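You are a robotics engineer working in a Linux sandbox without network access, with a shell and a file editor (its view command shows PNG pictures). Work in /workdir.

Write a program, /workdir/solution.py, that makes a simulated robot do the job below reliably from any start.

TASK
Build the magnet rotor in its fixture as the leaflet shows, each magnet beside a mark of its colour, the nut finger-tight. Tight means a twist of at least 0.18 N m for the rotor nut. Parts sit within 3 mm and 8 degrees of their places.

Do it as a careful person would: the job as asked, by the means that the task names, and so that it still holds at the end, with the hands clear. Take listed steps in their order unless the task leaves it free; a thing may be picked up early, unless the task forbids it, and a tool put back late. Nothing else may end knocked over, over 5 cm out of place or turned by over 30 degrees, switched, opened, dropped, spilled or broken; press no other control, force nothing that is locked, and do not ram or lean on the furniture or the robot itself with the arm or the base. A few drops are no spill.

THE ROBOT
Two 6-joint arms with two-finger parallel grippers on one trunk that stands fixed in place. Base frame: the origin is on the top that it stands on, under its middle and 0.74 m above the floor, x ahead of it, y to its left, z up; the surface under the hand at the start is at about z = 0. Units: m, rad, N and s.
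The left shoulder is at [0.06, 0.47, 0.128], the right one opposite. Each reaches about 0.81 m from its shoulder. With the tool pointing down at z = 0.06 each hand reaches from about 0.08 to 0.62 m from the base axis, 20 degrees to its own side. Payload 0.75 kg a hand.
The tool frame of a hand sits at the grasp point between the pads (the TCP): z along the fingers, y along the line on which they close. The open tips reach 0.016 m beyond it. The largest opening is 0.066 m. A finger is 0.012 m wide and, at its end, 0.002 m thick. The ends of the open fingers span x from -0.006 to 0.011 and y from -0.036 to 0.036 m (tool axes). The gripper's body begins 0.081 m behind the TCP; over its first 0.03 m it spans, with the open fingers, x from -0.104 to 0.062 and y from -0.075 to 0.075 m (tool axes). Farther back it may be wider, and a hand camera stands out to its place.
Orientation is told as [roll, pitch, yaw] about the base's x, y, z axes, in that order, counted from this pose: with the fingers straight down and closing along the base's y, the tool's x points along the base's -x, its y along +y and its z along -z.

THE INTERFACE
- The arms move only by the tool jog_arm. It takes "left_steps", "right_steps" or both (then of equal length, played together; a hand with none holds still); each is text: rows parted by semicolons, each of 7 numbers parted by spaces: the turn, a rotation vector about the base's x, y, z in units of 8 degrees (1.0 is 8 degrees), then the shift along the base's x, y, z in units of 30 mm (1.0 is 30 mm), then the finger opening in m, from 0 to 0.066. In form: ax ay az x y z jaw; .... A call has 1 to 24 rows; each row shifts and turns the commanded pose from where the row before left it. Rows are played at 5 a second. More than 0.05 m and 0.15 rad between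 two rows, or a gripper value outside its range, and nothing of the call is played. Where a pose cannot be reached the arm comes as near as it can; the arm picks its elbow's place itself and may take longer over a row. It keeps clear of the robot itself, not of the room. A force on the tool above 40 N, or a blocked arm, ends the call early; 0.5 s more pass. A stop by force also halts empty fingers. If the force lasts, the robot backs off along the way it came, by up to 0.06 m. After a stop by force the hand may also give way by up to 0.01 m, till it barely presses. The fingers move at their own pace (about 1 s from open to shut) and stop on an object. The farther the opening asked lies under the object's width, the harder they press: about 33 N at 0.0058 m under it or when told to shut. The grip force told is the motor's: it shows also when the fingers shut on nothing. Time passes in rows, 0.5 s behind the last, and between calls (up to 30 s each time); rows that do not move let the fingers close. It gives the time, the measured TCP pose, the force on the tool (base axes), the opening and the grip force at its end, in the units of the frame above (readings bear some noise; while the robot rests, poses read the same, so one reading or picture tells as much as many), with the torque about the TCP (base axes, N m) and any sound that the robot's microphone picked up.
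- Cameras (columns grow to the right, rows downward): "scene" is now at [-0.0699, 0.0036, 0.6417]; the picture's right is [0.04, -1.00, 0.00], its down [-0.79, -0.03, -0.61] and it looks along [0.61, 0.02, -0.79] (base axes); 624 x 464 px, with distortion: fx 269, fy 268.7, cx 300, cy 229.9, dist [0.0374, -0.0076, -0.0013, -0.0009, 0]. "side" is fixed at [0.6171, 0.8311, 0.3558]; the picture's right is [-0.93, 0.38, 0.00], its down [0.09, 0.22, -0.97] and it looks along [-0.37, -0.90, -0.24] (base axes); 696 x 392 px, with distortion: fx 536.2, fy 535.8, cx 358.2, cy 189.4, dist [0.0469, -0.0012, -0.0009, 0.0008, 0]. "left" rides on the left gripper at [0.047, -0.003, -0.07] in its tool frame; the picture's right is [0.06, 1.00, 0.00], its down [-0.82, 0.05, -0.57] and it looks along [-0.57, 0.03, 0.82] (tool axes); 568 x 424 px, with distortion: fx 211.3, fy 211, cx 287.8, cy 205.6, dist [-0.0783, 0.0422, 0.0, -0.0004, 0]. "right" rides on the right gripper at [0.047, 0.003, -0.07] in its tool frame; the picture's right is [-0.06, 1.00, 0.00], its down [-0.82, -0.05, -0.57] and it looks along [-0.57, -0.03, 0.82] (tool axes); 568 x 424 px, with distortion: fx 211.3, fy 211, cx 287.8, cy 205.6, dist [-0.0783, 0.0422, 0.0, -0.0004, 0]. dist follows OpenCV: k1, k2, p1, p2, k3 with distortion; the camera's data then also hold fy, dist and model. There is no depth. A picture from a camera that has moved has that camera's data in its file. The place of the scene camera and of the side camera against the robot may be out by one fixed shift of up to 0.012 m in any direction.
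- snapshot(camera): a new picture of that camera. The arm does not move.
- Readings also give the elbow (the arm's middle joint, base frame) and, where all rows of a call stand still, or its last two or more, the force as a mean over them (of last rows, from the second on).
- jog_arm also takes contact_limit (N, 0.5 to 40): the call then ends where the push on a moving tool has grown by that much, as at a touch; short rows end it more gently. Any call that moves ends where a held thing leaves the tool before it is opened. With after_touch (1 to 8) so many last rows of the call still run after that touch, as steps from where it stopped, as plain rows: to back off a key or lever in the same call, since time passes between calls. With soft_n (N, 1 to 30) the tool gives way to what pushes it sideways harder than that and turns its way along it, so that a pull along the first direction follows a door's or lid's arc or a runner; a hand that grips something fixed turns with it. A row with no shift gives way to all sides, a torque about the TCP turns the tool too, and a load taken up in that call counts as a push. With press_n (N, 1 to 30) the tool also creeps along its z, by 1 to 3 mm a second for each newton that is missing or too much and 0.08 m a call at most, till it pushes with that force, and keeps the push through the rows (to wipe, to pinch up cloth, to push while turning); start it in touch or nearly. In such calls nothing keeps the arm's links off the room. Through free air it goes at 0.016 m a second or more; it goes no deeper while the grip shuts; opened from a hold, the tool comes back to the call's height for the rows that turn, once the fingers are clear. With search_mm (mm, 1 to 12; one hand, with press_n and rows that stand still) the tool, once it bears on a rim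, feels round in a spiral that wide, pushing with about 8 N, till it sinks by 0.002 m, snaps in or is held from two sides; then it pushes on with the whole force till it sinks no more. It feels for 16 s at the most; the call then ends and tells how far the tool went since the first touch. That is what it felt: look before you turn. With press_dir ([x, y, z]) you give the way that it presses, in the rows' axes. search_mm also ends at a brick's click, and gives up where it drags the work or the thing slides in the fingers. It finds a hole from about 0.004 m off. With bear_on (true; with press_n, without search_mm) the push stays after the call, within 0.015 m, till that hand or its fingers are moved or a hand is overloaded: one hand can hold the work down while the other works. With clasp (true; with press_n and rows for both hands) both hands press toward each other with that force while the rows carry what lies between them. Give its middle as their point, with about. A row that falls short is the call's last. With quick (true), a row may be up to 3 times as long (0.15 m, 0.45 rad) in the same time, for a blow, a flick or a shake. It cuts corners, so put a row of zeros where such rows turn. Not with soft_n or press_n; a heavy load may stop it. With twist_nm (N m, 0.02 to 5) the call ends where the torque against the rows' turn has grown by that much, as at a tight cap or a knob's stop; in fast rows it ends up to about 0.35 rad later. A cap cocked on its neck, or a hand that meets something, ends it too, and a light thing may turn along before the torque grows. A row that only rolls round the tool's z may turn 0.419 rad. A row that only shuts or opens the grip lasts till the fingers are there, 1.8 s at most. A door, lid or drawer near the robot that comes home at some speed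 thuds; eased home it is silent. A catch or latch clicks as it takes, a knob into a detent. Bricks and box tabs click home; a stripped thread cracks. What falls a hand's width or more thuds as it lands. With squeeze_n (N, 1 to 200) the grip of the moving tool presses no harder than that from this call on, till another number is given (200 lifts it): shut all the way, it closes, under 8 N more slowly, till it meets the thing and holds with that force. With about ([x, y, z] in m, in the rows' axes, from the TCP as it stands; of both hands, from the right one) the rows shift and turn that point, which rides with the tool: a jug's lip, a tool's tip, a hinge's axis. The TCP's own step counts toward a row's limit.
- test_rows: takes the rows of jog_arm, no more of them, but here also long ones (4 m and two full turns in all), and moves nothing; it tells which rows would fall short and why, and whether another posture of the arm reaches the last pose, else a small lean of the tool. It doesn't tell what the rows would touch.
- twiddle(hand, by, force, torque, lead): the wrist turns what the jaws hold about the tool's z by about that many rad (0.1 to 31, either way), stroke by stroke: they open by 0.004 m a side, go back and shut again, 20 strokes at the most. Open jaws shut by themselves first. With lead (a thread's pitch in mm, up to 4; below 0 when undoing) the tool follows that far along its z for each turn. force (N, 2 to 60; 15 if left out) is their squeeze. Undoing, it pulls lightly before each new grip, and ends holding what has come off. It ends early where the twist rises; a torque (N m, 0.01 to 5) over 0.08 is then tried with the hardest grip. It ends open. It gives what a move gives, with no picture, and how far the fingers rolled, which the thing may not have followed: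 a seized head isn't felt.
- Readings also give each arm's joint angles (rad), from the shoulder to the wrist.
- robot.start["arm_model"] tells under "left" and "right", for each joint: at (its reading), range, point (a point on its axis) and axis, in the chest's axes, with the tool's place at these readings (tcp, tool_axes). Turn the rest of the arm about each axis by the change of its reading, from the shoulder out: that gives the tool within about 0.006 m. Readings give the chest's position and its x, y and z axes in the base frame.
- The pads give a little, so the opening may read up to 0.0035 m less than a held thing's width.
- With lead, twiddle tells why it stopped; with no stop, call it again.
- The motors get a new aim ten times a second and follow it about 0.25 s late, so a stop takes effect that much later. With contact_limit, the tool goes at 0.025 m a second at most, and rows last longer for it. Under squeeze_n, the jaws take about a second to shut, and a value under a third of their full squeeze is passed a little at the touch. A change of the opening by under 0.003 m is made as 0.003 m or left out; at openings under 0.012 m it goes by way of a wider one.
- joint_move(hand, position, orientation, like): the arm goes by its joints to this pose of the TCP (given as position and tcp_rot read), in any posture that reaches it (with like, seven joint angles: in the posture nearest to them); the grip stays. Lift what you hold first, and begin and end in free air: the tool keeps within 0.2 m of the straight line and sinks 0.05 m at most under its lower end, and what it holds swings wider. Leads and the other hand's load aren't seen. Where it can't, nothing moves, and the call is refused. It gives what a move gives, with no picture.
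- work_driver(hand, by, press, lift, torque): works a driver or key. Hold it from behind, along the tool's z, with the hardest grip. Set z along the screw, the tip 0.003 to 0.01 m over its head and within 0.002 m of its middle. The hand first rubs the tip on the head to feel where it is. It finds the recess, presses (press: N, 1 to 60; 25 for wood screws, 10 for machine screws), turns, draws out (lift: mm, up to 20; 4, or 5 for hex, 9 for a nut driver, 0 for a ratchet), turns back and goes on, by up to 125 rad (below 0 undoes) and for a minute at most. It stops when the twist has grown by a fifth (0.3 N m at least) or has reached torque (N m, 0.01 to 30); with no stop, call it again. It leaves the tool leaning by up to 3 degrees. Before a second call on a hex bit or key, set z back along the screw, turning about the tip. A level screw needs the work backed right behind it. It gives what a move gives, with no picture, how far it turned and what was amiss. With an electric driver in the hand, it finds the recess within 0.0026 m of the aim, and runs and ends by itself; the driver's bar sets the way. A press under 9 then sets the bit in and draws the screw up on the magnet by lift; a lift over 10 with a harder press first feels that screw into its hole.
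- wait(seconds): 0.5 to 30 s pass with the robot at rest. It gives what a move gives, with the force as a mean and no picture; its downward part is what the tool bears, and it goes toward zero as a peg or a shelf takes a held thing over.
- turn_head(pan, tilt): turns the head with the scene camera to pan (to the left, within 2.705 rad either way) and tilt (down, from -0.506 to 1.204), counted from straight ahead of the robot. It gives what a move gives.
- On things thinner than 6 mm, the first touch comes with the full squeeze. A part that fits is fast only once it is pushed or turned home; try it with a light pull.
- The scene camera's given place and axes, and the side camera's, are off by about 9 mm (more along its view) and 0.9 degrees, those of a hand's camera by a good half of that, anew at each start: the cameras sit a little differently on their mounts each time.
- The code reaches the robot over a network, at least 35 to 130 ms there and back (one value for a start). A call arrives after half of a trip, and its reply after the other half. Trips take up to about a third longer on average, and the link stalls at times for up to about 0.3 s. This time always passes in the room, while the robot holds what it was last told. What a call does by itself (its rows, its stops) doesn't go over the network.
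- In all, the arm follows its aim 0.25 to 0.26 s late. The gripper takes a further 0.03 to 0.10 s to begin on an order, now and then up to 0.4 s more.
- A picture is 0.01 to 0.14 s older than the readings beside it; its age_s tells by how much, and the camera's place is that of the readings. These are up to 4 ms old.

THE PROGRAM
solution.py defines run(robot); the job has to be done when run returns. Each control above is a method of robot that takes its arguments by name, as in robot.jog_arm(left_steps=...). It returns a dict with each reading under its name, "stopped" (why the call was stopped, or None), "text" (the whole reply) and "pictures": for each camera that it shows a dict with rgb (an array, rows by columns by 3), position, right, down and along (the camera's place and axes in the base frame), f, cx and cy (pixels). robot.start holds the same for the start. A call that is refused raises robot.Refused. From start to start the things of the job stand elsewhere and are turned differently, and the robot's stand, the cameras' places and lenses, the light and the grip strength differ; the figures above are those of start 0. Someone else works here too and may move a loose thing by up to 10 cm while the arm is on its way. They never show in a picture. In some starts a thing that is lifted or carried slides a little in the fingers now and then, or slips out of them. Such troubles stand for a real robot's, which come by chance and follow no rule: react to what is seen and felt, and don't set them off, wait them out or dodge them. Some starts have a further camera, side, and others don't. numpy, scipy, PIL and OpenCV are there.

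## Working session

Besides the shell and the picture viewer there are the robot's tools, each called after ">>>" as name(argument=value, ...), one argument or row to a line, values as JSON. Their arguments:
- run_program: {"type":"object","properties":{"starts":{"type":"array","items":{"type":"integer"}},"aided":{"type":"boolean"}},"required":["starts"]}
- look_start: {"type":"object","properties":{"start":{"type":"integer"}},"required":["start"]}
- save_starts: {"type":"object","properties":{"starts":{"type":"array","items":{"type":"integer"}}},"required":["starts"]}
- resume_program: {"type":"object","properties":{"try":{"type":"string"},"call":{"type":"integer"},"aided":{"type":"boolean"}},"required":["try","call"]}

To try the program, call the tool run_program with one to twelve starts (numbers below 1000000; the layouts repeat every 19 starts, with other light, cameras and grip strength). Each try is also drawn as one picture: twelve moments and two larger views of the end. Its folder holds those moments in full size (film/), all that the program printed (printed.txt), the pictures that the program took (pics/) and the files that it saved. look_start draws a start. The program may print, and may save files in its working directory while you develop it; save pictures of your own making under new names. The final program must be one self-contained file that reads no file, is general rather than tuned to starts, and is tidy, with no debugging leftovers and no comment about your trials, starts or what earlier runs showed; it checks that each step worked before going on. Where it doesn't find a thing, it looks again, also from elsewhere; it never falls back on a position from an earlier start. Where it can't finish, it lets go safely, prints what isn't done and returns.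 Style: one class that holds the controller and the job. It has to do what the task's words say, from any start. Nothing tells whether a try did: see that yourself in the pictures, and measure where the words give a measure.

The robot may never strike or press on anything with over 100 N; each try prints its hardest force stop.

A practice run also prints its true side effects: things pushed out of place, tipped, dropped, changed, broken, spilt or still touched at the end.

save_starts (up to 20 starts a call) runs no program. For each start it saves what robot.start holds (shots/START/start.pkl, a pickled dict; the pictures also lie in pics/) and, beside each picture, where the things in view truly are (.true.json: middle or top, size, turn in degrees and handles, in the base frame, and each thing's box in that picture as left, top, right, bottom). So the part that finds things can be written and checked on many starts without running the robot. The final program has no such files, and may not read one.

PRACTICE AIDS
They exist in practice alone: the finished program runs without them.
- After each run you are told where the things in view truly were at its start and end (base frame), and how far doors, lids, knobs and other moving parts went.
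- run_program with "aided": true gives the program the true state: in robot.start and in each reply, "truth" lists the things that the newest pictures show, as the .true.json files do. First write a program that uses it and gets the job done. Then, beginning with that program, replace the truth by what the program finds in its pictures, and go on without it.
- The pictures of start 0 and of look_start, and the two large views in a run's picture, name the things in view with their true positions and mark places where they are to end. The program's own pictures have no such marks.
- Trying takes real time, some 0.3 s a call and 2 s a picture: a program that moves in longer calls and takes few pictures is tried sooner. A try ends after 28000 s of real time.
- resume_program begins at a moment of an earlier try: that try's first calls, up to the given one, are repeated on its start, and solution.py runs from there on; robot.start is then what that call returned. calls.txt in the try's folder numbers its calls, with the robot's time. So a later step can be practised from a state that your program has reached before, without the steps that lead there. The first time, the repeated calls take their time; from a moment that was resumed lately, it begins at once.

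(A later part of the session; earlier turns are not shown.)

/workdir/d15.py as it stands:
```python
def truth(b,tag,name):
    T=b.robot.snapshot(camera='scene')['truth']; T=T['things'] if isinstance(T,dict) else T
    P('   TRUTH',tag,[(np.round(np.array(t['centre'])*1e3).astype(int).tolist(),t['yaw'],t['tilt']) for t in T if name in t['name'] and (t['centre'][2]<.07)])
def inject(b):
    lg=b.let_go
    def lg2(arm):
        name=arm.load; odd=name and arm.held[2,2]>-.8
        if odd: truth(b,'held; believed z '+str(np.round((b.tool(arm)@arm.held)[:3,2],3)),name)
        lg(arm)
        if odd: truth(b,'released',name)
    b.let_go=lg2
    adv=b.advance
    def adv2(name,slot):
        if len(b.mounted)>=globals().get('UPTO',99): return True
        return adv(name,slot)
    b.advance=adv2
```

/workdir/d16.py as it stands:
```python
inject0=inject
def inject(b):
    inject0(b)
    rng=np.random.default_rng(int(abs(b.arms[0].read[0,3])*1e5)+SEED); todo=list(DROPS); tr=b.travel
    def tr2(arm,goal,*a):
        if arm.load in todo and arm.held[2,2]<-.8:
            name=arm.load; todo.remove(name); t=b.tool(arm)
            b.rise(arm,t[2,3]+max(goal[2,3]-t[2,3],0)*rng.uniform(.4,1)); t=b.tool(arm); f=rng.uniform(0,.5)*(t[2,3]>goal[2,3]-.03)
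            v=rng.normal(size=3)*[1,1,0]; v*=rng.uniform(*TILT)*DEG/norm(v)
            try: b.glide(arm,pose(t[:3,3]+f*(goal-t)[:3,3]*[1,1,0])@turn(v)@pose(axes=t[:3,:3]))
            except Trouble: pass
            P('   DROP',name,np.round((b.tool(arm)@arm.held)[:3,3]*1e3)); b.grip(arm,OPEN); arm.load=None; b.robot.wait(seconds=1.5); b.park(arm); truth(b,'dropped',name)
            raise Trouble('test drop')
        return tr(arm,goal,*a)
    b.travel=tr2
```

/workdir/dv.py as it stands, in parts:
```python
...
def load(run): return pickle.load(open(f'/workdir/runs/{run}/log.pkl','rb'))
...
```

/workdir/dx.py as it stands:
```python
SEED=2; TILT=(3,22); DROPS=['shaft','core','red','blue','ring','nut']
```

```bash
cd /workdir && cat build.py devhook.py d6.py sm.sh sr.sh; for s in 120 121 123 125; do echo $s; grep -n -E "=====|-----" runs/054_start$s/log.txt | cut -c1-140 | head -30; done
```

```text
import glob,sys,pickle,base64
# usage: build.py [devfile[,devfile2] [rundir stateindex]]  -> solution.py
s=''.join(open(f).read() for f in sorted(glob.glob('/workdir/src/[a-z]_*.py')))
if len(sys.argv)>1: s+='\n\n'+open('/workdir/devhook.py').read()+'\n'+'\n'.join(open(f).read() for f in sys.argv[1].split(','))
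if len(sys.argv)>2:
    call,step,blob=pickle.load(open(f'/workdir/runs/{sys.argv[2]}/states.pkl','rb'))[int(sys.argv[3])]
    s+=f'\nSTATE={base64.b64encode(blob).decode()!r}\n'; print('call',call,step)
open('/workdir/solution.py','w').write(s.rstrip()+'\n')
import pickle,time
np.set_printoptions(suppress=True,linewidth=200)
def fmt(M): v=gap(np.eye(4),M); return f'{np.round(v[:3]*1e3,1)} {np.round(v[3:]/DEG,1)}'
LOG=open('log.txt','w')
def P(*a): print(*a,file=LOG,flush=True)
VIEWS=[]
def keep(tag,view,*frames):
    VIEWS.append(tag)
    with open('views.pk2','ab') as f: pickle.dump((tag,{k:(np.round(v).astype(np.uint8) if k=='image' else v) for k,v in vars(view).items() if k!='light'},frames),f)
def dump(): pass
import traceback,zlib,base64
STATES=[]
def instrument(b):
    T0=time.time(); depth=[0]
    def wrap_(name,after):
        f=getattr(b,name)
        def g(*a,**k):
            r=f(*a,**k); t=after(r,*a,**k)
            if t: P(f'{b.last.get("time_s",0):.0f} {name} {t}')
            return r
        setattr(b,name,g)
    note=b.note; b.last={}; b.calls=0
    def n2(r):
        b.last=r; odd=[l for l in r.get('text','').split('\n') if l and not l.startswith(('time_s','left_','right_','chest','head')) and 'joints allow' not in l]
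        if odd: P('   TEXT',r.get('time_s'),' | '.join(odd)[:400])
        return note(r)
    b.note=n2
    global fit,locate
    fit0=fit; loc0=locate
    def fit2(view,model,*a,**k):
        r=fit0(view,model,*a,**k); b.q=r[1]; b.fitted=(view,r[0]); return r
    def loc2(view,model,*a,**k):
        r=loc0(view,model,*a,**k); b.q=r[1]; b.fitted=(view,r[0]); return r
    fit=fit2; locate=loc2
    nm=lambda m: m.__name__ if hasattr(m,'__name__') else m.func.__name__+''.join(str(len(v) if isinstance(v,list) else v) for v in m.keywords.values())
    def s_after(r,arm,model,guess,*a,**k):
        keep(nm(model),b.view,b.fitted[1] if r is None else r,arm.joints.copy(),b.tool(arm)); return f'#{len(VIEWS)-1} {arm.side[0]} {nm(model)} q{b.q:.2f} '+('NONE '+fmt(b.fitted[1]) if r is None else fmt(inverse(guess)@r))
    wrap_('sight',s_after)
    cl=b.check_load
    def cl2(arm,*a):
        h=arm.held; name=arm.load
        try: cl(arm,*a)
        finally: keep('held '+name,b.fitted[0],b.tool(arm)@arm.held,b.tool(arm)); P(f'{b.last["time_s"]:.0f} held #{len(VIEWS)-1} {name} q{fit0(b.fitted[0],PARTS[name].edges,b.tool(arm)@arm.held,[1e-4]*3+[1e-3]*3,(1.5,))[1]:.2f} w{arm.width*1e3:.1f}',fmt(inverse(h)@arm.held))
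    b.check_load=cl2
    global find_fallen
    ff0=find_fallen
    def ff2(view,name,place):
        r=ff0(view,name,place); keep('fallen '+name,view,pose(place) if r is None else r,None,None); P(f'{b.last["time_s"]:.0f} find_fallen #{len(VIEWS)-1}',name,None if r is None else f'{np.round(r[:3,3]*1e3)} z{np.round(r[:3,2],2)} y{np.round(r[:3,1],2)}'); return r
    find_fallen=ff2
    rs=b.rescue
    def rs2(arm,name,where,slot):
        global refind_fallen
        l1=refind_fallen
        def l2(view,name,guess):
            r=l1(view,name,guess); keep('fallen '+name,view,r[0],arm.joints.copy(),b.tool(arm)); P(f'{b.last["time_s"]:.0f} near #{len(VIEWS)-1} q{r[1]:.2f} {np.round(gap(guess,r[0])[:3]*1e3,1)} {np.round(gap(guess,r[0])[3:]/DEG,1)} z{np.round(r[0][:3,2],2)} floor {apply(r[0],np.vstack(PARTS[name].solids))[:,2].min()*1e3:.1f} lean {np.degrees(np.arccos(-b.tool(arm)[2,2])):.0f} j{np.round(arm.joints,2)}'); return r
        refind_fallen=l2
        try: return rs(arm,name,where,slot)
        finally: refind_fallen=l1
    b.rescue=rs2
    wrap_('grasp',lambda r,arm,name,*a:f'w{arm.width*1e3:.1f}' if arm.held[2,2]>-.8 else None)
    wrap_('calibrate_camera',lambda r,arm:f'{r} {fmt(arm.mount)}')
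    wrap_('survey',lambda r,*a:' '.join(f'{k}{np.round(v[:2]*1e3).astype(int)}' for k,v in b.places.items()))
    wrap_('plan_pick',lambda r,name,*a,**k:f'{name} {r[0].side} direct={r[2]} lean {np.degrees(np.arccos(-r[1][2,2])):.0f}')
    wrap_('find_key',lambda r,*a:f'{np.degrees(heading(r[0][:3,0]))-90:.0f} {r[1]}')
    wrap_('travel',lambda r,arm,goal,*a,**k:(lambda m:f'miss {np.round(m*1e3,1)}' if norm(m)>.005 else None)(gap(goal,b.tool(arm))[:3]))
    lo=b.sink; gl=b.nudge
    def lo2(arm,seat,held,*a,**k):
        def at(): m=gap(seat,b.tool(arm)@held); return f'({m[0]*1e3:.1f},{m[1]*1e3:.1f},{m[2]*1e3:.1f}|{arm.force[2]:.0f})'
        L=[at()]
        def gl2(arm,held,*mv):
            gl(arm,held,*mv); L.append('~'*(len(mv)>1)+at())
        b.nudge=gl2
        try: return lo(arm,seat,held,*a,**k)
        finally: b.nudge=gl; P(f'{b.last["time_s"]:.0f} sink {arm.load}',' '.join(L),f'F{norm(arm.force):.0f} e{arm.joints[2]:.2f}')
    b.sink=lo2
    le=b.learn_errors
    def le2(arm,*a,**k):
        e=arm.errors.copy(); r=le(arm,*a,**k)
        if np.abs(arm.errors-e)[:6].max()>.8*DEG: P('   jump',np.round((arm.errors-e)[:6]/DEG,1),'now',np.round(arm.errors[:6]/DEG,1),np.round(arm.errors[12:14]*1e3))
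        return r
    b.learn_errors=le2
    wrap_('sight_fitted',lambda r,arm,name,slot:f'{name} h '+('NONE' if r[0] is None else f'{r[1]*1e3:.1f}'))
    wrap_('put_down',lambda r,arm,slot:str({k:np.round(v[:2]*1e3) for k,v in b.places.items() if k not in('fixture','tray','stand')}))
    wrap_('roll',lambda r,arm,angle,**k:f'{angle/DEG:.0f} {r} j{arm.joints[5]:.2f} w{arm.width*1e3:.1f} M{arm.twist} F{arm.force}' if angle>-.1 else None)
    fp=b.advance
    class Proxy:
        def __init__(s,r): s.r=r
        def __getattr__(s,k):
            f=getattr(s.r,k)
            if not callable(f) or k=='Refused': return f
            def g(*a,**kw): b.calls+=1; return f(*a,**kw)
            return g
    b.robot=Proxy(b.robot)
    def fp2(*a):
        st={k:v for k,v in vars(b).items() if not callable(v) and k not in('robot','view','fitted','last','leaflet')}
        STATES.append((b.calls,a,zlib.compress(pickle.dumps((st,b.leaflet.astype(np.float16)))))); pickle.dump(STATES,open('states.pkl','wb'))
        P('=====' if not b.post or b.mishaps else '-----',*a,f'[{len(STATES)-1}]')
        try: return fp(*a)
        except Trouble as t: P('!!!!!',t,[f'{f.name}' for f in traceback.extract_tb(t.__traceback__)]); raise
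    b.advance=fp2
def start_dev(robot):
    if 'STATE' in globals():
        b=RotorBuilder.__new__(RotorBuilder); b.robot=robot; st,leaf=pickle.loads(zlib.decompress(base64.b64decode(STATE)))
        st.setdefault('mishaps',int(st.get('mishap',0))); st.setdefault('raisings',0); vars(b).update(st); b.leaflet=leaf.astype(np.float32); [vars(a).setdefault('barred',[]) for a in b.arms]; n=b.calls; instrument(b); b.calls=n; b.last={'time_s':0}
        return b
    b=RotorBuilder(robot); instrument(b); return b
def run(robot):
    b=start_dev(robot)
    if 'inject' in globals(): inject(b)
    if 'STATE' in globals():
        global STEPS
        n=len(b.mounted); full=STEPS; b.get_ready=lambda:True; adv=b.advance
        b.advance=lambda name,slot: True if full.index((name,slot))<n else adv(name,slot)
    try: b.build()
    except Exception: P(traceback.format_exc()[-900:]); print('FAILED',traceback.format_exc()[-200:])
    finally: dump()
for d in runs/$1_*; do echo "## $d $(grep -c . $d/calls.txt) calls"; grep -E '^=====|^!!!!!|^[0-9]+ put_down|Error|^[0-9]+ sight_fitted' $d/log.txt | sed 's/===== //; s/ None//; s/^[0-9]* sight_fitted [a-z]* //; s/^[0-9]* put_down.*/put_down/; s/'"'"'fp2'"'"', '"'"'advance'"'"', //; s/, '"'"'g'"'"'//g; s/; the commanded pose is now the measured one//; s/ (the readings are from after the stop)//; s/, .glide., .play.//; s/ was stopped: stopped in//; s/ ([a-z]* hand)//' | tr -d "'" | tr '\n' ';' | sed 's/;h / h/g' | cut -c1-1500; echo; done
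for d in runs/$1_*$2; do echo "## $d"; grep -E 'DROP|TRUTH|!!!!!|find_fallen.*z|Error|grasp|near #' $d/log.txt | grep -v "test drop" | sed 's/'"'"'fp2'"'"', //; s/'"'"'adv2'"'"', //; s/'"'"'advance'"'"', //; s/, '"'"'g'"'"'//g; s/; the commanded pose is now the measured one//; s/ (the readings are from after the stop)//; s/, .glide., .play.//; s/ was stopped: stopped in//; s/ ([a-z]* hand)//; s/ j\[.*//; s/(\[[0-9, -]*, 26\], -90.0, 0),* *//g; s/near \(#[0-9]* q[0-9.]*\).*floor/\1 floor/; s/   TRUTH //; s/^[0-9]* //' | tr -d "'" | tr -s ' ' | tr '\n' ';' | sed 's/; DROP/\n DROP/g' | cut -c1-${3:-900}; echo; tail -1 $d/printed.txt; done
120
3:===== shaft None [0]
32:===== shaft None [1]
41:===== shaft None [2]
47:===== shaft None [3]
54:===== shaft None [4]
61:===== shaft None [5]
68:===== shaft None [6]
74:===== shaft None [7]
81:===== shaft None [8]
88:===== shaft None [9]
95:===== shaft None [10]
103:===== shaft None [11]
111:===== shaft None [12]
117:===== shaft None [13]
124:===== shaft None [14]
130:===== shaft None [15]
121
3:===== shaft None [0]
30:===== shaft None [1]
36:===== shaft None [2]
42:===== shaft None [3]
48:===== shaft None [4]
54:===== shaft None [5]
60:===== shaft None [6]
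66:===== shaft None [7]
72:===== shaft None [8]
78:===== shaft None [9]
84:===== shaft None [10]
90:===== shaft None [11]
96:===== shaft None [12]
102:===== shaft None [13]
108:===== shaft None [14]
114:===== shaft None [15]
123
3:===== shaft None [0]
31:===== shaft None [1]
38:===== shaft None [2]
122:===== shaft None [3]
125:===== core None [4]
139:===== core None [5]
157:===== core None [6]
160:===== red 1 [7]
172:===== red 1 [8]
206:===== red 1 [9]
209:===== red 3 [10]
239:----- red 3 [11]
242:===== red 5 [12]
273:----- red 5 [13]
276:===== blue 0 [14]
288:===== blue 0 [15]
298:===== blue 0 [16]
308:===== blue 0 [17]
318:===== blue 0 [18]
329:===== blue 0 [19]
339:===== blue 0 [20]
350:===== blue 0 [21]
360:===== blue 0 [22]
371:===== blue 0 [23]
382:===== blue 0 [24]
392:===== blue 0 [25]
403:===== blue 0 [26]
413:===== blue 0 [27]
425:===== blue 0 [28]
435:===== blue 0 [29]
125
3:===== shaft None [0]
33:===== shaft None [1]
92:===== shaft None [2]
95:===== core None [3]
109:===== core None [4]
116:===== core None [5]
146:===== core None [6]
149:===== red 1 [7]
162:===== red 1 [8]
207:===== red 1 [9]
210:===== red 3 [10]
235:----- red 3 [11]
238:===== red 5 [12]
263:----- red 5 [13]
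266:===== blue 0 [14]
277:===== blue 0 [15]
322:===== blue 0 [16]
325:===== blue 2 [17]
342:----- blue 2 [18]
346:===== blue 4 [19]
361:----- blue 4 [20]
365:===== ring None [21]
379:===== ring None [22]
410:===== ring None [23]
413:===== nut None [24]
426:===== nut None [25]
484:===== nut None [26]
```

```bash
cd /workdir && echo "SEED=1; TILT=(3,22); DROPS=[]; UPTO=1" > dx.py; python build.py d6.py,d15.py,d16.py,dx.py 054_start120 1; python - <<'EOF'
import pickle
for r,i in (('054_start121',1),('054_start123',15),('054_start122',7),('054_start122',37),('054_start125',4)):
    print(r,i,pickle.load(open(f'runs/{r}/states.pkl','rb'))[i][:2])
EOF
```

```text
call 70 ('shaft', None)
054_start121 1 (54, ('shaft', None))
054_start123 15 (731, ('blue', 0))
054_start122 7 (285, ('red', 1))
054_start122 37 (1793, ('nut', None))
054_start125 4 (251, ('core', None))
```

>>> resume_program(
  try="054_start120",
  call=70,
  aided=true,
)

```text
start 120: the program ran to its end; ended at 575 s after 254 calls; force stops 0; side effects: none; picture: runs/055_start120/film.png
truly, at the start (base frame, m): collared shaft middle [0.404, 0.146, 0.06], turned 32.0 degrees; rotor core middle [0.417, -0.032, 0.02], turned -18.0 degrees; red magnet middle [0.249, -0.166, 0.026], turned -90.0 degrees; blue magnet middle [0.301, -0.166, 0.026], turned -90.0 degrees; red magnet middle [0.249, -0.21, 0.026], turned -90.0 degrees; blue magnet middle [0.301, -0.21, 0.026], turned -90.0 degrees; red magnet middle [0.249, -0.254, 0.026], turned -90.0 degrees; blue magnet middle [0.301, -0.254, 0.026], turned -90.0 degrees; balance ring middle [0.359, 0.395, 0.005], turned 118.0 degrees; rotor nut middle [0.48, -0.234, 0.006], turned -174.0 degrees; leaflet middle [0.621, 0.08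, 0.133], turned -92.0 degrees
truly, at the end (base frame, m): collared shaft middle [0.31, 0.0, 0.07], turned -91.0 degrees; rotor core middle [0.417, -0.032, 0.02], turned -18.0 degrees; red magnet middle [0.249, -0.166, 0.026], turned -90.0 degrees; blue magnet middle [0.301, -0.166, 0.026], turned -90.0 degrees; red magnet middle [0.249, -0.21, 0.026], turned -90.0 degrees; blue magnet middle [0.301, -0.21, 0.026], turned -90.0 degrees; red magnet middle [0.249, -0.254, 0.026], turned -90.0 degrees; blue magnet middle [0.301, -0.254, 0.026], turned -90.0 degrees; balance ring middle [0.359, 0.395, 0.005], turned 118.0 degrees; rotor nut middle [0.48, -0.234, 0.006], turned -174.0 degrees
Trouble: the shaft is not where it seemed to be
Trouble: the left arm was stopped: stopped in row 7 (left hand): the held thing left the tool; the commanded pose is now the measured one
Not done: fitting the core, red magnet, red magnet, red magnet, blue magnet, blue magnet, blue magnet, ring, nut.
```

```bash
cd /workdir && cut -c1-230 runs/055_start120/log.txt; python build.py d6.py,d15.py,d16.py,dx.py 054_start121 1
```

```text
===== shaft None [0]
114 survey fixture[324   0] tray[ 288 -220] stand[316 178] shaft[ 538 -110] core[436 -34] ring[372 408] nut[ 500 -244]
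114 plan_pick shaft right direct=False lean 32
   jump [-0.1 -0.   0.3 -0.4  1.6 -1.7] now [-0.1 -0.   0.3 -0.4  1.6 -1.7] [305.  -1.]
125 sight #0 r rotor_edges0() q0.99 [-19.4  -0.5   0.2] [ 0.  -0.  -1.5]
129 sight #1 r rotor_edges0() q0.99 [ 0.1 -0.5 -0. ] [0.  0.  0.1]
135 sight #2 r shaft_edges q0.27 NONE [ 526.5 -110.    -4.3] [ 0.4 -1.1 -0. ]
135 find_fallen #3 shaft None
!!!!! the shaft is not where it seemed to be ['fp2', 'advance', 'fetch', 'pick_loose']
===== shaft None [1]
174 survey fixture[324   0] tray[ 288 -220] stand[316 178] shaft[480  56] core[436 -34] ring[372 408] nut[ 500 -244]
174 plan_pick shaft left direct=False lean 17
185 travel miss [ 0.7 -1.  -5. ]
185 sight #4 l shaft_edges q0.41 NONE [475.3  66.8  -4.2] [ 3.1 -1.9  0.6]
185 find_fallen #5 shaft [461.  90.  38.] z[ 0.47 -0.83 -0.29] y[ 0.87  0.49 -0.  ]
222 near #6 q0.63 [-0.2 -0.5  1.3] [0.5 0.2 0.1] z[ 0.47 -0.83 -0.3 ] floor -6.9 lean 30 j[ 0.73  0.48  1.4   0.2   0.76 -0.53]
224 near #7 q0.54 [ 0.3 -0.1 -1.9] [-1.1 -0.5 -0.2] z[ 0.47 -0.84 -0.28] floor -6.5 lean 30 j[ 0.73  0.5   1.43  0.21  0.71 -0.55]
234 sink None (-1.4,-0.7,41.0|3) (-2.1,-1.5,38.2|4) (-1.7,-1.5,33.3|4) (-1.4,-1.7,30.1|5) (-0.4,-0.5,25.4|4) (0.2,-0.6,21.9|5) (-0.5,0.6,17.2|3) (0.4,0.3,13.9|5) (0.4,0.3,10.0|4) (0.1,0.5,6.7|4) F4 e1.48
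238 sink None (0.1,0.5,6.7|4) (0.2,0.5,5.4|4) (0.7,0.6,3.4|5) (0.1,1.1,0.8|3) (0.4,1.1,-2.3|4) F5 e1.48
240 grasp w15.7
241 held #8 shaft q0.24 w15.7 [0. 0. 0.] [0. 0. 0.]
256 held #9 shaft q0.00 w15.7 [0. 0. 0.] [0. 0. 0.]
258 held #10 shaft q0.00 w15.7 [0. 0. 0.] [0. 0. 0.]
272 sink shaft (0.2,0.7,7.7|1) (0.3,0.7,6.1|1) (0.3,0.7,5.2|1) (0.4,0.2,3.5|1) (0.2,0.6,0.2|0) (0.1,-0.0,-0.4|1) (0.2,0.1,-2.0|2) (0.2,0.5,-3.5|2) (0.1,0.2,-6.6|2) (0.2,-0.1,-8.1|1) (-0.0,0.6,-9.4|6) (-0.0,0.6,-9.4|7) F7 e1.02
   TRUTH held; believed z [-0.489  0.822 -0.292] [([149, 60, 23], -14.0, 107)]
   TRUTH released [([147, 60, 23], -9.0, 107)]
278 put_down {'core': array([436., -34.]), 'ring': array([372., 408.]), 'nut': array([ 500., -244.]), 'shaft': array([189.,  11.])}
288 travel miss [-5.3  7.2  2.5]
292 near #11 q0.66 [-3.7 -1.8 -7.6] [ 0.5 -1.8 -6. ] z[-0.39  0.87 -0.3 ] floor -8.0 lean 45 j[ 1.58 -0.05  2.34 -1.25  0.37  1.53]
296 near #12 q0.65 [-1.3 -0.2  0.9] [-0.3 -0.7 -1.5] z[-0.36  0.88 -0.31] floor -8.2 lean 45 j[ 1.51 -0.    2.41 -1.68  0.22  1.84]
306 sink None (2.0,1.5,39.9|3) (1.9,-0.4,37.0|2) (2.1,-0.6,33.3|3) (1.4,0.1,29.1|1) (0.8,-0.6,25.0|4) (1.1,-0.2,21.9|3) (1.1,-0.6,17.6|4) (0.6,0.0,14.2|4) (0.5,0.6,9.7|4) (-1.6,0.1,6.6|3) F4 e2.44
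311 sink None (-1.6,0.1,6.6|3) (-1.9,0.2,4.2|3) (-1.6,-0.3,2.5|4) (-1.1,-0.7,1.9|4) (-0.6,-0.4,-0.5|4) F4 e2.45
312 grasp w17.6
   TEXT 314.6 stopped in row 7 (left hand): the held thing left the tool; the commanded pose is now the measured one
!!!!! the left arm was stopped: stopped in row 7 (left hand): the held thing left the tool; the commanded pose is now the measured one ['fp2', 'advance', 'fetch', 'pick_loose', 'rs2', 'rescue', 'lift', 'glide', 'play']
===== shaft None [2]
333 survey fixture[324   0] tray[ 288 -220] stand[316 178] shaft[154  58] core[436 -34] ring[372 408] nut[ 500 -246]
333 plan_pick shaft left direct=True lean 0
351 sight #13 l shaft_edges q0.38 NONE [143.   57.   -5.9] [  2.5   1.8 120.6]
351 find_fallen #14 shaft [158.  11.  29.] z[-0.3  0.9 -0.3] y[-0.95 -0.31  0.04]
395 near #15 q0.58 [2.9 1.3 7.5] [0.8 0.3 0. ] z[-0.3   0.91 -0.29] floor -8.5 lean 51 j[ 1.75  0.08  2.33 -1.46  0.7   1.54]
398 near #16 q0.63 [-0.3 -0.4 -0.2] [0.1 0.  0.1] z[-0.31  0.91 -0.29] floor -8.5 lean 51 j[ 1.74  0.11  2.35 -1.53  0.68  1.6 ]
411 sink None (0.2,0.4,38.6|-4) (0.2,-1.2,41.6|1) (0.7,-0.4,41.5|4) (0.9,-0.2,40.5|4) (1.5,0.2,38.4|4) (0.9,0.3,35.1|4) (0.6,0.3,30.0|4) (0.4,0.6,26.7|3) (0.2,0.0,23.0|4) (0.3,-0.5,19.4|5) (0.6,-0.2,15.7|4) (0.5,0.1,11.6|4) (0.9,0
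415 sink None (0.9,0.6,8.0|4) (0.6,0.2,6.1|4) (0.6,-0.0,4.0|4) (0.8,0.4,2.8|5) (-0.4,0.6,-0.3|4) F4 e2.37
417 grasp w17.9
419 held #17 shaft q0.10 w17.9 [0. 0. 0.] [0. 0. 0.]
432 held #18 shaft q0.09 w17.9 [0. 0. 0.] [0. 0. 0.]
434 held #19 shaft q0.20 w17.9 [0. 0. 0.] [0. 0. 0.]
444 sink shaft (-1.0,0.5,8.8|0) (-1.9,0.9,7.0|2) (-1.5,0.7,4.9|2) (-2.0,0.6,3.0|1) (-1.8,0.3,1.5|3) (-1.9,-0.4,1.4|3) (-0.6,-2.7,1.6|5) (-0.5,-3.2,1.7|7) (-0.6,-3.8,1.5|8) F8 e2.13
   TRUTH held; believed z [0.011 0.016 1.   ] [([166, 0, 60], -118.0, 3)]
   TRUTH released [([163, 0, 60], -118.0, 0)]
451 put_down {'core': array([436., -34.]), 'ring': array([372., 408.]), 'nut': array([ 500., -246.]), 'shaft': array([179.,  -4.])}
462 survey fixture[324   0] tray[ 288 -220] stand[316 178] shaft[168   0] core[436 -34] ring[372 408] nut[ 500 -244]
462 plan_pick shaft left direct=True lean 0
470 sight #20 l shaft_edges q0.90 [ 3.6  7.7 -0. ] [-0. -0. -0.]
478 sight #21 l shaft_edges q0.87 [1.7 0.5 0.2] [ 0.  0. -0.]
480 sight #22 l shaft_edges q0.90 [-0.1 -0.   0.1] [-0. -0. -0.]
482 sight #23 l shaft_edges q0.77 [0.  0.  0.1] [ 0.1  0.  -0. ]
485 sight #24 l shaft_edges q0.86 [-0.3 -0.2 -0.2] [ 0. -0. -0.]
487 sight #25 l shaft_edges q0.86 [ 0.1 -0.2 -0.1] [-0. -0.  0.]
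489 sight #26 l shaft_edges q0.89 [-0.1  0.   0. ] [0.  0.  0.1]
491 sight #27 l shaft_edges q0.90 [ 0.2  0.3 -0.1] [-0.  0. -0.]
493 sight #28 l shaft_edges q0.83 [-0.3 -0.1 -0. ] [-0. -0.  0.]
496 sight #29 l shaft_edges q0.86 [-0.1  0.2 -0. ] [-0. -0. -0.]
498 sight #30 l shaft_edges q0.93 [ 0.1 -0.  -0.3] [-0. -0.  0.]
500 sight #31 l shaft_edges q0.90 [0.1 0.1 0.2] [0. 0. 0.]
502 sight #32 l shaft_edges q0.86 [ 0.1  0.2 -0.3] [-0. -0.  0.]
502 find_key -116 True
502 plan_pick shaft left direct=True lean 0
508 sight #33 l shaft_edges q0.84 [-0.1 -0.3  0.4] [0. 0. 0.]
510 sight #34 l shaft_edges q0.81 [-0.1 -0.3 -0.1] [-0.  0.  0.]
510 sink None (0.6,0.4,2.9|2) F3 e1.34
514 sink None (0.6,0.4,2.9|2) (0.7,0.7,1.4|4) (1.1,0.0,0.7|4) (0.9,-0.0,-0.7|4) F4 e1.34
517 held #35 shaft q0.74 w15.4 [ 0.6 -0.3  0.6] [-0.2 -0.3 -0. ]
523 travel miss [-5.1 -1.4 -0.2]
523 held #36 shaft q0.85 w11.2 [-24.    1.2 -43.2] [ -0.5  12.2 -10. ]
532 held #37 shaft q0.90 w11.2 [-12.   -2.5  -0. ] [-1.4  6.2 -0. ]
   jump [ 0.1 -0.2  0.8 -0.1 -0.6  0.9] now [-1.  -0.6  0.6  2.6  0.5  3.4] [307.  -1.]
532 sight #38 l rotor_edges0() q1.00 [-1.3 -1.1  0.1] [0.1 0.1 0.6]
534 held #39 shaft q0.91 w11.2 [-0.1 -0.1  0.1] [ 0.1  0.  -0. ]
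   jump [ 0.4 -0.2  0.3 -0.2 -0.1  1.3] now [-0.6 -0.8  0.9  2.4  0.4  4.7] [304.  -3.]
534 sight #40 l rotor_edges0() q0.88 [-1.9 -1.5 -0. ] [0.2 0.2 0.8]
539 sink shaft (-1.7,-1.6,36.1|1) (-1.6,-1.2,35.0|1) (-1.6,-1.3,33.1|1) (-0.2,0.2,31.5|-1) (-0.1,-0.3,30.0|2) F22 e0.94
544 sink shaft (-0.1,-0.3,30.0|2) (-0.5,0.8,27.3|1) (-0.4,-0.1,27.4|2) (0.1,-0.5,27.0|1) (0.3,-0.3,25.7|1) (0.6,0.8,22.4|0) F19 e0.98
560 sink shaft (0.6,0.8,22.4|0) (0.5,0.7,18.2|0) (0.6,0.5,15.9|1) (0.8,0.4,12.0|1) (0.7,0.7,8.4|0) (0.7,0.6,4.6|0) (0.3,1.0,0.5|-4) (0.4,1.0,0.6|-1) (1.0,0.5,-1.1|4) (1.5,0.3,-1.1|4) (1.9,-0.0,-1.1|6) (2.0,-0.3,-1.1|6) (2.3,-0.7,-
===== shaft None [3]
566 sight #41 l rotor_edges01 q0.98 [1.4 0.4 0.1] [-0.3  0.  -0.3]
566 sight_fitted shaft h -0.6
call 54 ('shaft', None)
```

View /workdir/runs/055_start120/film.png

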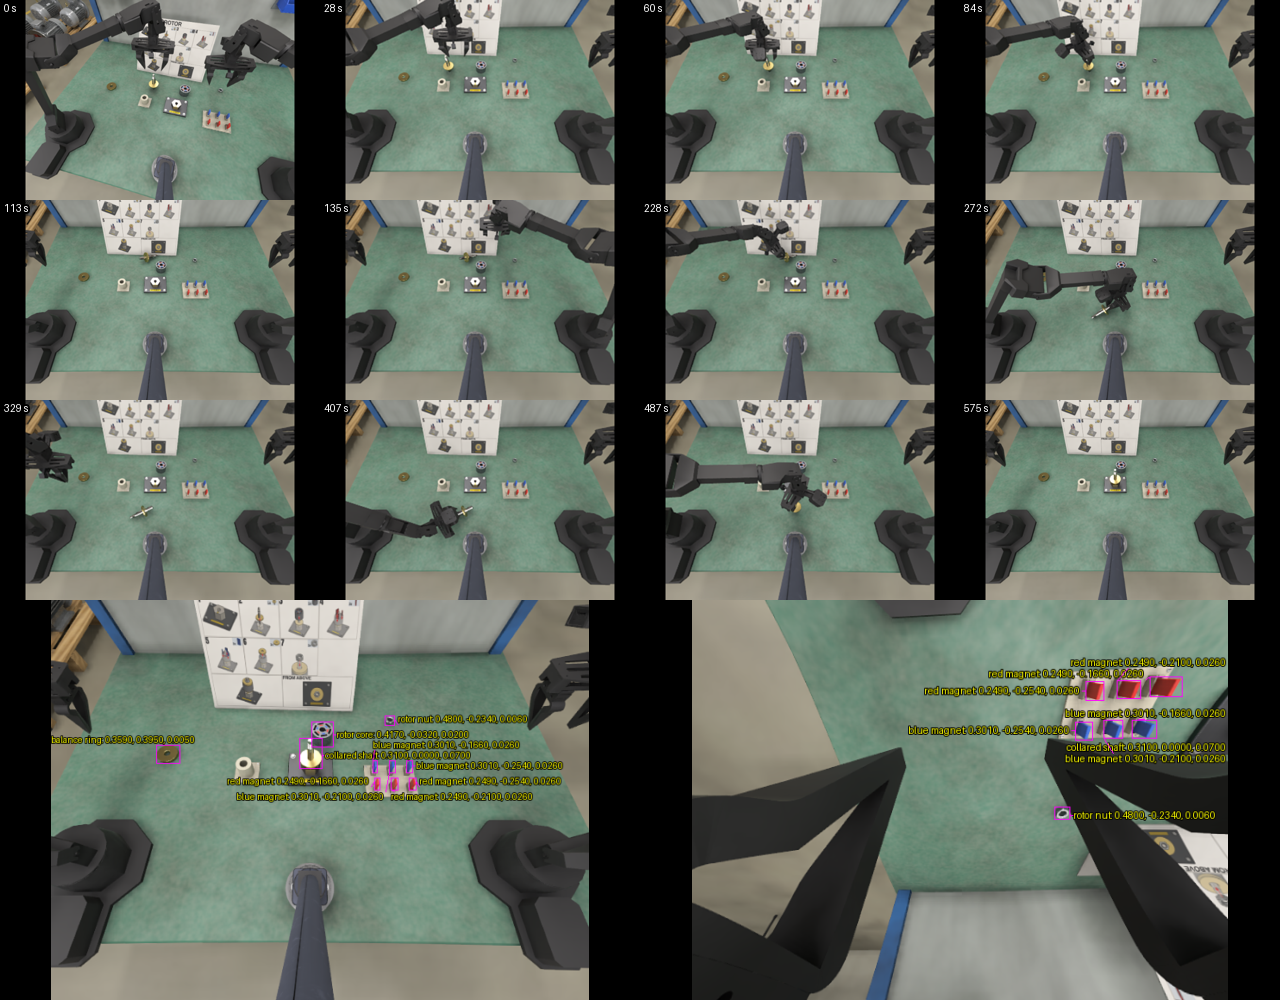

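>>> resume_program(
  try="054_start121",
  call=54,
  aided=true,
)

```text
start 121: the program ran to its end; ended at 368 s after 187 calls; force stops 0; side effects: none; picture: runs/056_start121/film.png
truly, at the start (base frame, m): collared shaft middle [0.25, 0.407, 0.06], turned 19.0 degrees; rotor core middle [0.36, 0.188, 0.02], turned -138.0 degrees; red magnet middle [0.149, -0.116, 0.026], turned -90.0 degrees; blue magnet middle [0.201, -0.116, 0.026], turned -90.0 degrees; red magnet middle [0.149, -0.16, 0.026], turned -90.0 degrees; blue magnet middle [0.201, -0.16, 0.026], turned -90.0 degrees; red magnet middle [0.149, -0.204, 0.026], turned -90.0 degrees; blue magnet middle [0.201, -0.204, 0.026], turned -90.0 degrees; balance ring middle [0.336, -0.066, 0.005], turned 119.0 degrees; rotor nut middle [0.266, -0.226, 0.006], turned 118.0 degrees; leaflet middle [0.565, 0.099, 0.133], turned -93.0 degrees
truly, at the end (base frame, m): collared shaft middle [0.21, 0.05, 0.07], turned -88.0 degrees; rotor core middle [0.361, 0.186, 0.02], turned -140.0 degrees; red magnet middle [0.149, -0.116, 0.026], turned -90.0 degrees; blue magnet middle [0.201, -0.116, 0.026], turned -90.0 degrees; red magnet middle [0.149, -0.16, 0.026], turned -90.0 degrees; blue magnet middle [0.201, -0.16, 0.026], turned -90.0 degrees; red magnet middle [0.149, -0.204, 0.026], turned -90.0 degrees; blue magnet middle [0.201, -0.204, 0.026], turned -90.0 degrees; balance ring middle [0.336, -0.066, 0.005], turned 119.0 degrees; rotor nut middle [0.266, -0.226, 0.006], turned 118.0 degrees
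Not done: fitting the core, red magnet, red magnet, red magnet, blue magnet, blue magnet, blue magnet, ring, nut.
```

```bash
cd /workdir && sh sr.sh 056 "" 1200; echo "SEED=1; TILT=(3,22); DROPS=[]; UPTO=6" > dx.py; python build.py d6.py,d15.py,d16.py,dx.py 054_start123 15
```

```text
## runs/056_start121
find_fallen #1 shaft [469. 338. 35.] z[-0.24 -0.93 -0.29] y[ 0.97 -0.24 -0.02];#2 q0.80 floor -6.1 lean 24;#3 q0.70 floor -6.6 lean 24;grasp w15.3;held; believed z [ 0.103 0.949 -0.299] [([315, 330, 23], -177.0, 107)];released [([311, 332, 23], -177.0, 107)];#7 q0.70 floor -6.6 lean 45;#8 q0.67 floor -5.4 lean 45;grasp w15.3;held; believed z [-0.012 0.021 1. ] [([354, 66, 60], 37.0, 4)];released [([355, 63, 60], 38.0, 0)];

Not done: fitting the core, red magnet, red magnet, red magnet, blue magnet, blue magnet, blue magnet, ring, nut.
call 731 ('blue', 0)
```

>>> resume_program(
  try="054_start123",
  call=731,
  aided=true,
)

```text
start 123: the program ran to its end; ended at 1271 s after 146 calls; force stops 0; side effects: none; picture: runs/057_start123/film.png
truly, at the start (base frame, m): collared shaft middle [0.143, -0.018, 0.06], turned 71.0 degrees; rotor core middle [0.353, 0.277, 0.02], turned 13.0 degrees; red magnet middle [0.249, -0.166, 0.026], turned -90.0 degrees; blue magnet middle [0.301, -0.166, 0.026], turned -90.0 degrees; red magnet middle [0.249, -0.21, 0.026], turned -90.0 degrees; blue magnet middle [0.301, -0.21, 0.026], turned -90.0 degrees; red magnet middle [0.249, -0.254, 0.026], turned -90.0 degrees; blue magnet middle [0.301, -0.254, 0.026], turned -90.0 degrees; balance ring middle [0.255, 0.277, 0.005], turned -28.0 degrees; rotor nut middle [0.302, -0.081, 0.006], turned -151.0 degrees; leaflet middle [0.565,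 0.035, 0.133], turned -85.0 degrees
truly, at the end (base frame, m): collared shaft middle [0.31, 0.0, 0.07], turned -91.0 degrees; rotor core middle [0.31, 0.0, 0.078], turned -91.0 degrees; red magnet middle [0.321, 0.018, 0.078], turned 59.0 degrees; blue magnet middle [0.332, -0.001, 0.078], turned 179.0 degrees; red magnet middle [0.29, 0.001, 0.078], turned -2.0 degrees; blue magnet middle [0.301, -0.21, 0.026], turned -90.0 degrees; red magnet middle [0.32, -0.018, 0.078], turned -61.0 degrees; blue magnet middle [0.301, -0.254, 0.026], turned -90.0 degrees; balance ring middle [0.255, 0.277, 0.005], turned -28.0 degrees; rotor nut middle [0.302, -0.081, 0.006], turned -151.0 degrees
Not done: fitting the blue magnet, blue magnet, ring, nut.
```

```bash
cd /workdir && sh sr.sh 057 "" 1200; echo "SEED=1; TILT=(3,22); DROPS=[]; UPTO=2" > dx.py; python build.py d6.py,d15.py,d16.py,dx.py 054_start125 4
```

```text
## runs/057_start123
find_fallen #1 blue [ 385. -167. -16.] z[0.79 0.61 0.04] y[-0.02 -0.03 1. ];#2 q0.98 floor -4.0 lean 0;#3 q1.00 floor -4.0 lean 0;grasp w16.8;held; believed z [ 0.575 -0.818 -0.003] [([171, -2, 3], 61.0, 90), ];released [([171, -4, 3], 93.0, 90), ];#7 q1.00 floor -4.0 lean 45;#8 q1.00 floor -3.7 lean 45;grasp w16.8;held; believed z [-0.007 -0.011 1. ] [([187, 2, 20], 35.0, 178), ];released [([187, 0, 20], 35.0, 180), ];

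Not done: fitting the blue magnet, blue magnet, ring, nut.
call 251 ('core', None)
```

>>> resume_program(
  try="054_start125",
  call=251,
  aided=true,
)

```text
start 125: the program ran to its end; ended at 656 s after 198 calls; force stops 0; side effects: none; picture: runs/058_start125/film.png
truly, at the start (base frame, m): collared shaft middle [0.436, 0.146, 0.06], turned -105.0 degrees; rotor core middle [0.376, -0.007, 0.02], turned 120.0 degrees; red magnet middle [0.199, -0.216, 0.026], turned -90.0 degrees; blue magnet middle [0.251, -0.216, 0.026], turned -90.0 degrees; red magnet middle [0.199, -0.26, 0.026], turned -90.0 degrees; blue magnet middle [0.251, -0.26, 0.026], turned -90.0 degrees; red magnet middle [0.199, -0.304, 0.026], turned -90.0 degrees; blue magnet middle [0.251, -0.304, 0.026], turned -90.0 degrees; balance ring middle [0.222, 0.046, 0.005], turned 9.0 degrees; rotor nut middle [0.418, -0.216, 0.006], turned 137.0 degrees; leaflet middle [0.598, -0.065, 0.133], turned -91.0 degrees
truly, at the end (base frame, m): collared shaft middle [0.26, -0.05, 0.07], turned -91.0 degrees; rotor core middle [0.26, -0.05, 0.078], turned -90.0 degrees; red magnet middle [0.199, -0.216, 0.026], turned -90.0 degrees; blue magnet middle [0.251, -0.216, 0.026], turned -90.0 degrees; red magnet middle [0.199, -0.26, 0.026], turned -90.0 degrees; blue magnet middle [0.251, -0.26, 0.026], turned -90.0 degrees; red magnet middle [0.199, -0.304, 0.026], turned -90.0 degrees; blue magnet middle [0.251, -0.304, 0.026], turned -90.0 degrees; balance ring middle [0.222, 0.046, 0.005], turned 9.0 degrees; rotor nut middle [0.418, -0.216, 0.006], turned 137.0 degrees
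Trouble: the core is no longer where it was
Not done: fitting the red magnet, red magnet, red magnet, blue magnet, blue magnet, blue magnet, ring, nut.
```

```bash
cd /workdir && sh sr.sh 058 "" 1200; echo "SEED=1; TILT=(3,22); DROPS=[]" > dx.py; python build.py d6.py,d15.py,d16.py,dx.py 054_start122 37
```

```text
## runs/058_start125
grasp w57.9;held; believed z [-0.553 -0.833 -0.007] [([125, -76, 29], -34.0, 90)];released [([122, -74, 29], -34.0, 90)];find_fallen #7 core [117. -95. 27.] z[ 0.56 0.83 -0.02] y[-0.83 0.56 0. ];#8 q0.77 floor -3.0 lean 50;#9 q0.72 floor -2.9 lean 50;grasp w57.4;held; believed z [ 0.001 -0.009 1. ] [([125, -35, 20], -143.0, 0)];released [([125, -36, 20], -143.0, 0)];!!!!! the core is no longer where it was [fetch, pick_loose];

Not done: fitting the red magnet, red magnet, red magnet, blue magnet, blue magnet, blue magnet, ring, nut.
call 1793 ('nut', None)
```

>>> resume_program(
  try="054_start122",
  call=1793,
  aided=true,
)

```text
start 122: the program ran to its end; ended at 3389 s after 176 calls; force stops 0; side effects: none; picture: runs/059_start122/film.png
truly, at the start (base frame, m): collared shaft middle [0.439, 0.186, 0.06], turned 159.0 degrees; rotor core middle [0.516, 0.294, 0.02], turned -58.0 degrees; red magnet middle [0.299, -0.116, 0.026], turned -90.0 degrees; blue magnet middle [0.351, -0.116, 0.026], turned -90.0 degrees; red magnet middle [0.299, -0.16, 0.026], turned -90.0 degrees; blue magnet middle [0.351, -0.16, 0.026], turned -90.0 degrees; red magnet middle [0.299, -0.204, 0.026], turned -90.0 degrees; blue magnet middle [0.351, -0.204, 0.026], turned -90.0 degrees; balance ring middle [0.141, 0.152, 0.005], turned 32.0 degrees; rotor nut middle [0.416, -0.176, 0.006], turned -136.0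 degrees; leaflet middle [0.657, -0.004, 0.133], turned -76.0 degrees
truly, at the end (base frame, m): collared shaft middle [0.36, 0.05, 0.07], turned -90.0 degrees; rotor core middle [0.36, 0.05, 0.078], turned -90.0 degrees; red magnet middle [0.371, 0.068, 0.078], turned -120.0 degrees; blue magnet middle [0.35, 0.031, 0.078], turned 60.0 degrees; red magnet middle [0.339, 0.05, 0.078], turned 180.0 degrees; blue magnet middle [0.381, 0.049, 0.078], turned -180.0 degrees; red magnet middle [0.37, 0.032, 0.078], turned -59.0 degrees; blue magnet middle [0.349, 0.068, 0.078], turned -60.0 degrees; balance ring middle [0.36, 0.05, 0.103], turned 35.0 degrees; rotor nut middle [0.347, -0.026, 0.012], turned -40.0 degrees
Trouble: the nut is not where it seemed to be
Trouble: the fallen nut cannot be stood up
Trouble: the nut is not where it seemed to be
Trouble: the fallen nut cannot be stood up
Trouble: the fallen nut cannot be stood up
Trouble: the fallen nut cannot be stood up
Trouble: the fallen nut cannot be stood up
Trouble: the fallen nut cannot be stood up
Trouble: the nut is not where it seemed to be
Trouble: the nut is not where it seemed to be
Trouble: the nut is not where it seemed to be
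Trouble: the nut is not where it seemed to be
Trouble: the nut is no longer where it was
Trouble: the nut is not where it seemed to be
Trouble: the nut is not where it seemed to be
Trouble: the nut is not where it seemed to be
Not done: fitting the nut.
```

```bash
cd /workdir && cut -c1-200 runs/059_start122/log.txt | head -70; grep -n "core is no longer" -B8 runs/058_start125/log.txt | cut -c1-200
```

```text
===== nut None [0]
2880 survey fixture[368  48] tray[ 334 -158] stand[358 220] nut[356 -20]
2880 plan_pick nut right direct=False lean 32
2891 travel miss [-1.1 -3.1  5.9]
2891 sight #0 r nut_edges q0.38 NONE [324.8   9.5 -12.6] [  0.6  -0.1 -17.2]
2891 find_fallen #1 nut None
!!!!! the nut is not where it seemed to be ['fp2', 'advance', 'fetch', 'pick_loose']
===== nut None [1]
2908 survey fixture[368  48] tray[ 334 -158] stand[358 220] nut[520 156]
2908 plan_pick nut left direct=False lean 32
2919 sight #2 l nut_edges q0.35 NONE [523.1 171.4  -6.2] [  0.4  -0.2 -17.2]
2919 find_fallen #3 nut [532. 170.   0.] z[-0.25  0.97  0.  ] y[-0.97 -0.25  0.  ]
!!!!! the fallen nut cannot be stood up ['fp2', 'advance', 'fetch', 'pick_loose', 'rs2', 'rescue']
===== nut None [2]
2938 survey fixture[368  48] tray[ 334 -158] stand[358 220] nut[520 156]
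2938 plan_pick nut left direct=False lean 32
2948 sight #4 l nut_edges q0.29 NONE [526.5 170.6  -4.7] [  1.1  -0.2 -17.2]
2948 find_fallen #5 nut None
!!!!! the nut is not where it seemed to be ['fp2', 'advance', 'fetch', 'pick_loose']
===== nut None [3]
2968 survey fixture[368  48] tray[ 334 -158] stand[358 220] nut[520 136]
2968 plan_pick nut left direct=False lean 32
2979 sight #6 l nut_edges q0.40 NONE [568.4  97.9  -7.5] [ -0.7   1.3 -17.2]
2979 find_fallen #7 nut [531. 171.   1.] z[-0.3   0.95  0.02] y[-0.95 -0.3  -0.03]
!!!!! the fallen nut cannot be stood up ['fp2', 'advance', 'fetch', 'pick_loose', 'rs2', 'rescue']
===== nut None [4]
2997 survey fixture[368  48] tray[ 334 -158] stand[358 220] nut[520 136]
2997 plan_pick nut left direct=False lean 32
3008 sight #8 l nut_edges q0.22 NONE [513.5 132.2   3.2] [ -0.4   0.6 -17.2]
3008 find_fallen #9 nut [532. 176.  -3.] z[-0.49  0.87  0.09] y[-0.87 -0.49  0.  ]
!!!!! the fallen nut cannot be stood up ['fp2', 'advance', 'fetch', 'pick_loose', 'rs2', 'rescue']
===== nut None [5]
3027 survey fixture[368  48] tray[ 334 -158] stand[358 220] nut[520 136]
3027 plan_pick nut left direct=False lean 32
3038 sight #10 l nut_edges q0.26 NONE [557.7  97.7   3.6] [  0.3  -0.2 -17.2]
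3038 find_fallen #11 nut [530. 170.   1.] z[-0.26  0.96 -0.01] y[-0.96 -0.26  0.  ]
!!!!! the fallen nut cannot be stood up ['fp2', 'advance', 'fetch', 'pick_loose', 'rs2', 'rescue']
===== nut None [6]
3056 survey fixture[368  48] tray[ 334 -158] stand[358 220] nut[520 136]
3056 plan_pick nut left direct=False lean 32
3066 travel miss [ 0.1 -0.6 -6.6]
3066 sight #12 l nut_edges q0.33 NONE [511.8 162.8  12.3] [  7.1   0.4 -13.9]
3066 find_fallen #13 nut [531. 173.  -0.] z[-0.46  0.89  0.05] y[-0.89 -0.46  0.01]
!!!!! the fallen nut cannot be stood up ['fp2', 'advance', 'fetch', 'pick_loose', 'rs2', 'rescue']
===== nut None [7]
3084 survey fixture[368  48] tray[ 334 -158] stand[358 220] nut[520 136]
3084 plan_pick nut left direct=False lean 32
3095 sight #14 l nut_edges q0.24 NONE [515.8 164.5  -0.3] [ -0.1  -0.6 -17.2]
3095 find_fallen #15 nut [513. 132.  13.] z[-0.26  0.96 -0.  ] y[-0.96 -0.26  0.04]
!!!!! the fallen nut cannot be stood up ['fp2', 'advance', 'fetch', 'pick_loose', 'rs2', 'rescue']
===== nut None [8]
3112 survey fixture[368  48] tray[ 334 -158] stand[358 220] nut[ 604 -200]
3112 plan_pick nut right direct=False lean 32
3124 sight #16 r nut_edges q0.46 NONE [ 614.  -216.2   -1.1] [ -4.2  -2.  -19.7]
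3124 find_fallen #17 nut None
!!!!! the nut is not where it seemed to be ['fp2', 'advance', 'fetch', 'pick_loose']
===== nut None [9]
3143 survey fixture[368  48] tray[ 334 -158] stand[358 220] nut[ 598 -180]
3143 plan_pick nut right direct=False lean 32
3155 travel miss [-2.5  0.  -6.8]
3155 sight #18 r nut_edges q0.28 NONE [ 601.4 -151.1   10.9] [  0.7   1.6 -17.3]
3155 find_fallen #19 nut None
!!!!! the nut is not where it seemed to be ['fp2', 'advance', 'fetch', 'pick_loose']
===== nut None [10]
3176 survey fixture[368  48] tray[ 334 -158] stand[358 220] nut[ -72 -188]
3176 plan_pick nut right direct=False lean 0
3188 sight #20 r nut_edges q0.36 NONE [ -56.9 -217.1    3.6] [ -0.1   2.6 -17.2]
3188 find_fallen #21 nut None
!!!!! the nut is not where it seemed to be ['fp2', 'advance', 'fetch', 'pick_loose']
===== nut None [11]
34-   TRUTH released [([125, -36, 20], -143.0, 0)]
35-530 put_down {'ring': array([240.,  46.]), 'nut': array([ 438., -220.]), 'core': array([140., -38.])}
36-540 survey fixture[278 -50] tray[ 240 -258] stand[264 124] core[140 -38] ring[240  46] nut[ 440 -220]
37-540 plan_pick core right direct=True lean 0
38-551 sight #13 r core_edges q0.98 [ 2.7 -2.7  2.1] [-0.2  0.  -1.2]
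39-551 plan_pick core right direct=True lean 0
40-555 travel miss [2.8 2.8 3.3]
41-560 sight #14 r core_edges q0.06 NONE [135.9 -36.5   2.3] [  2.   -0.4 -52.9]
42:!!!!! the core is no longer where it was ['fp2', 'advance', 'fetch', 'pick_loose']
```

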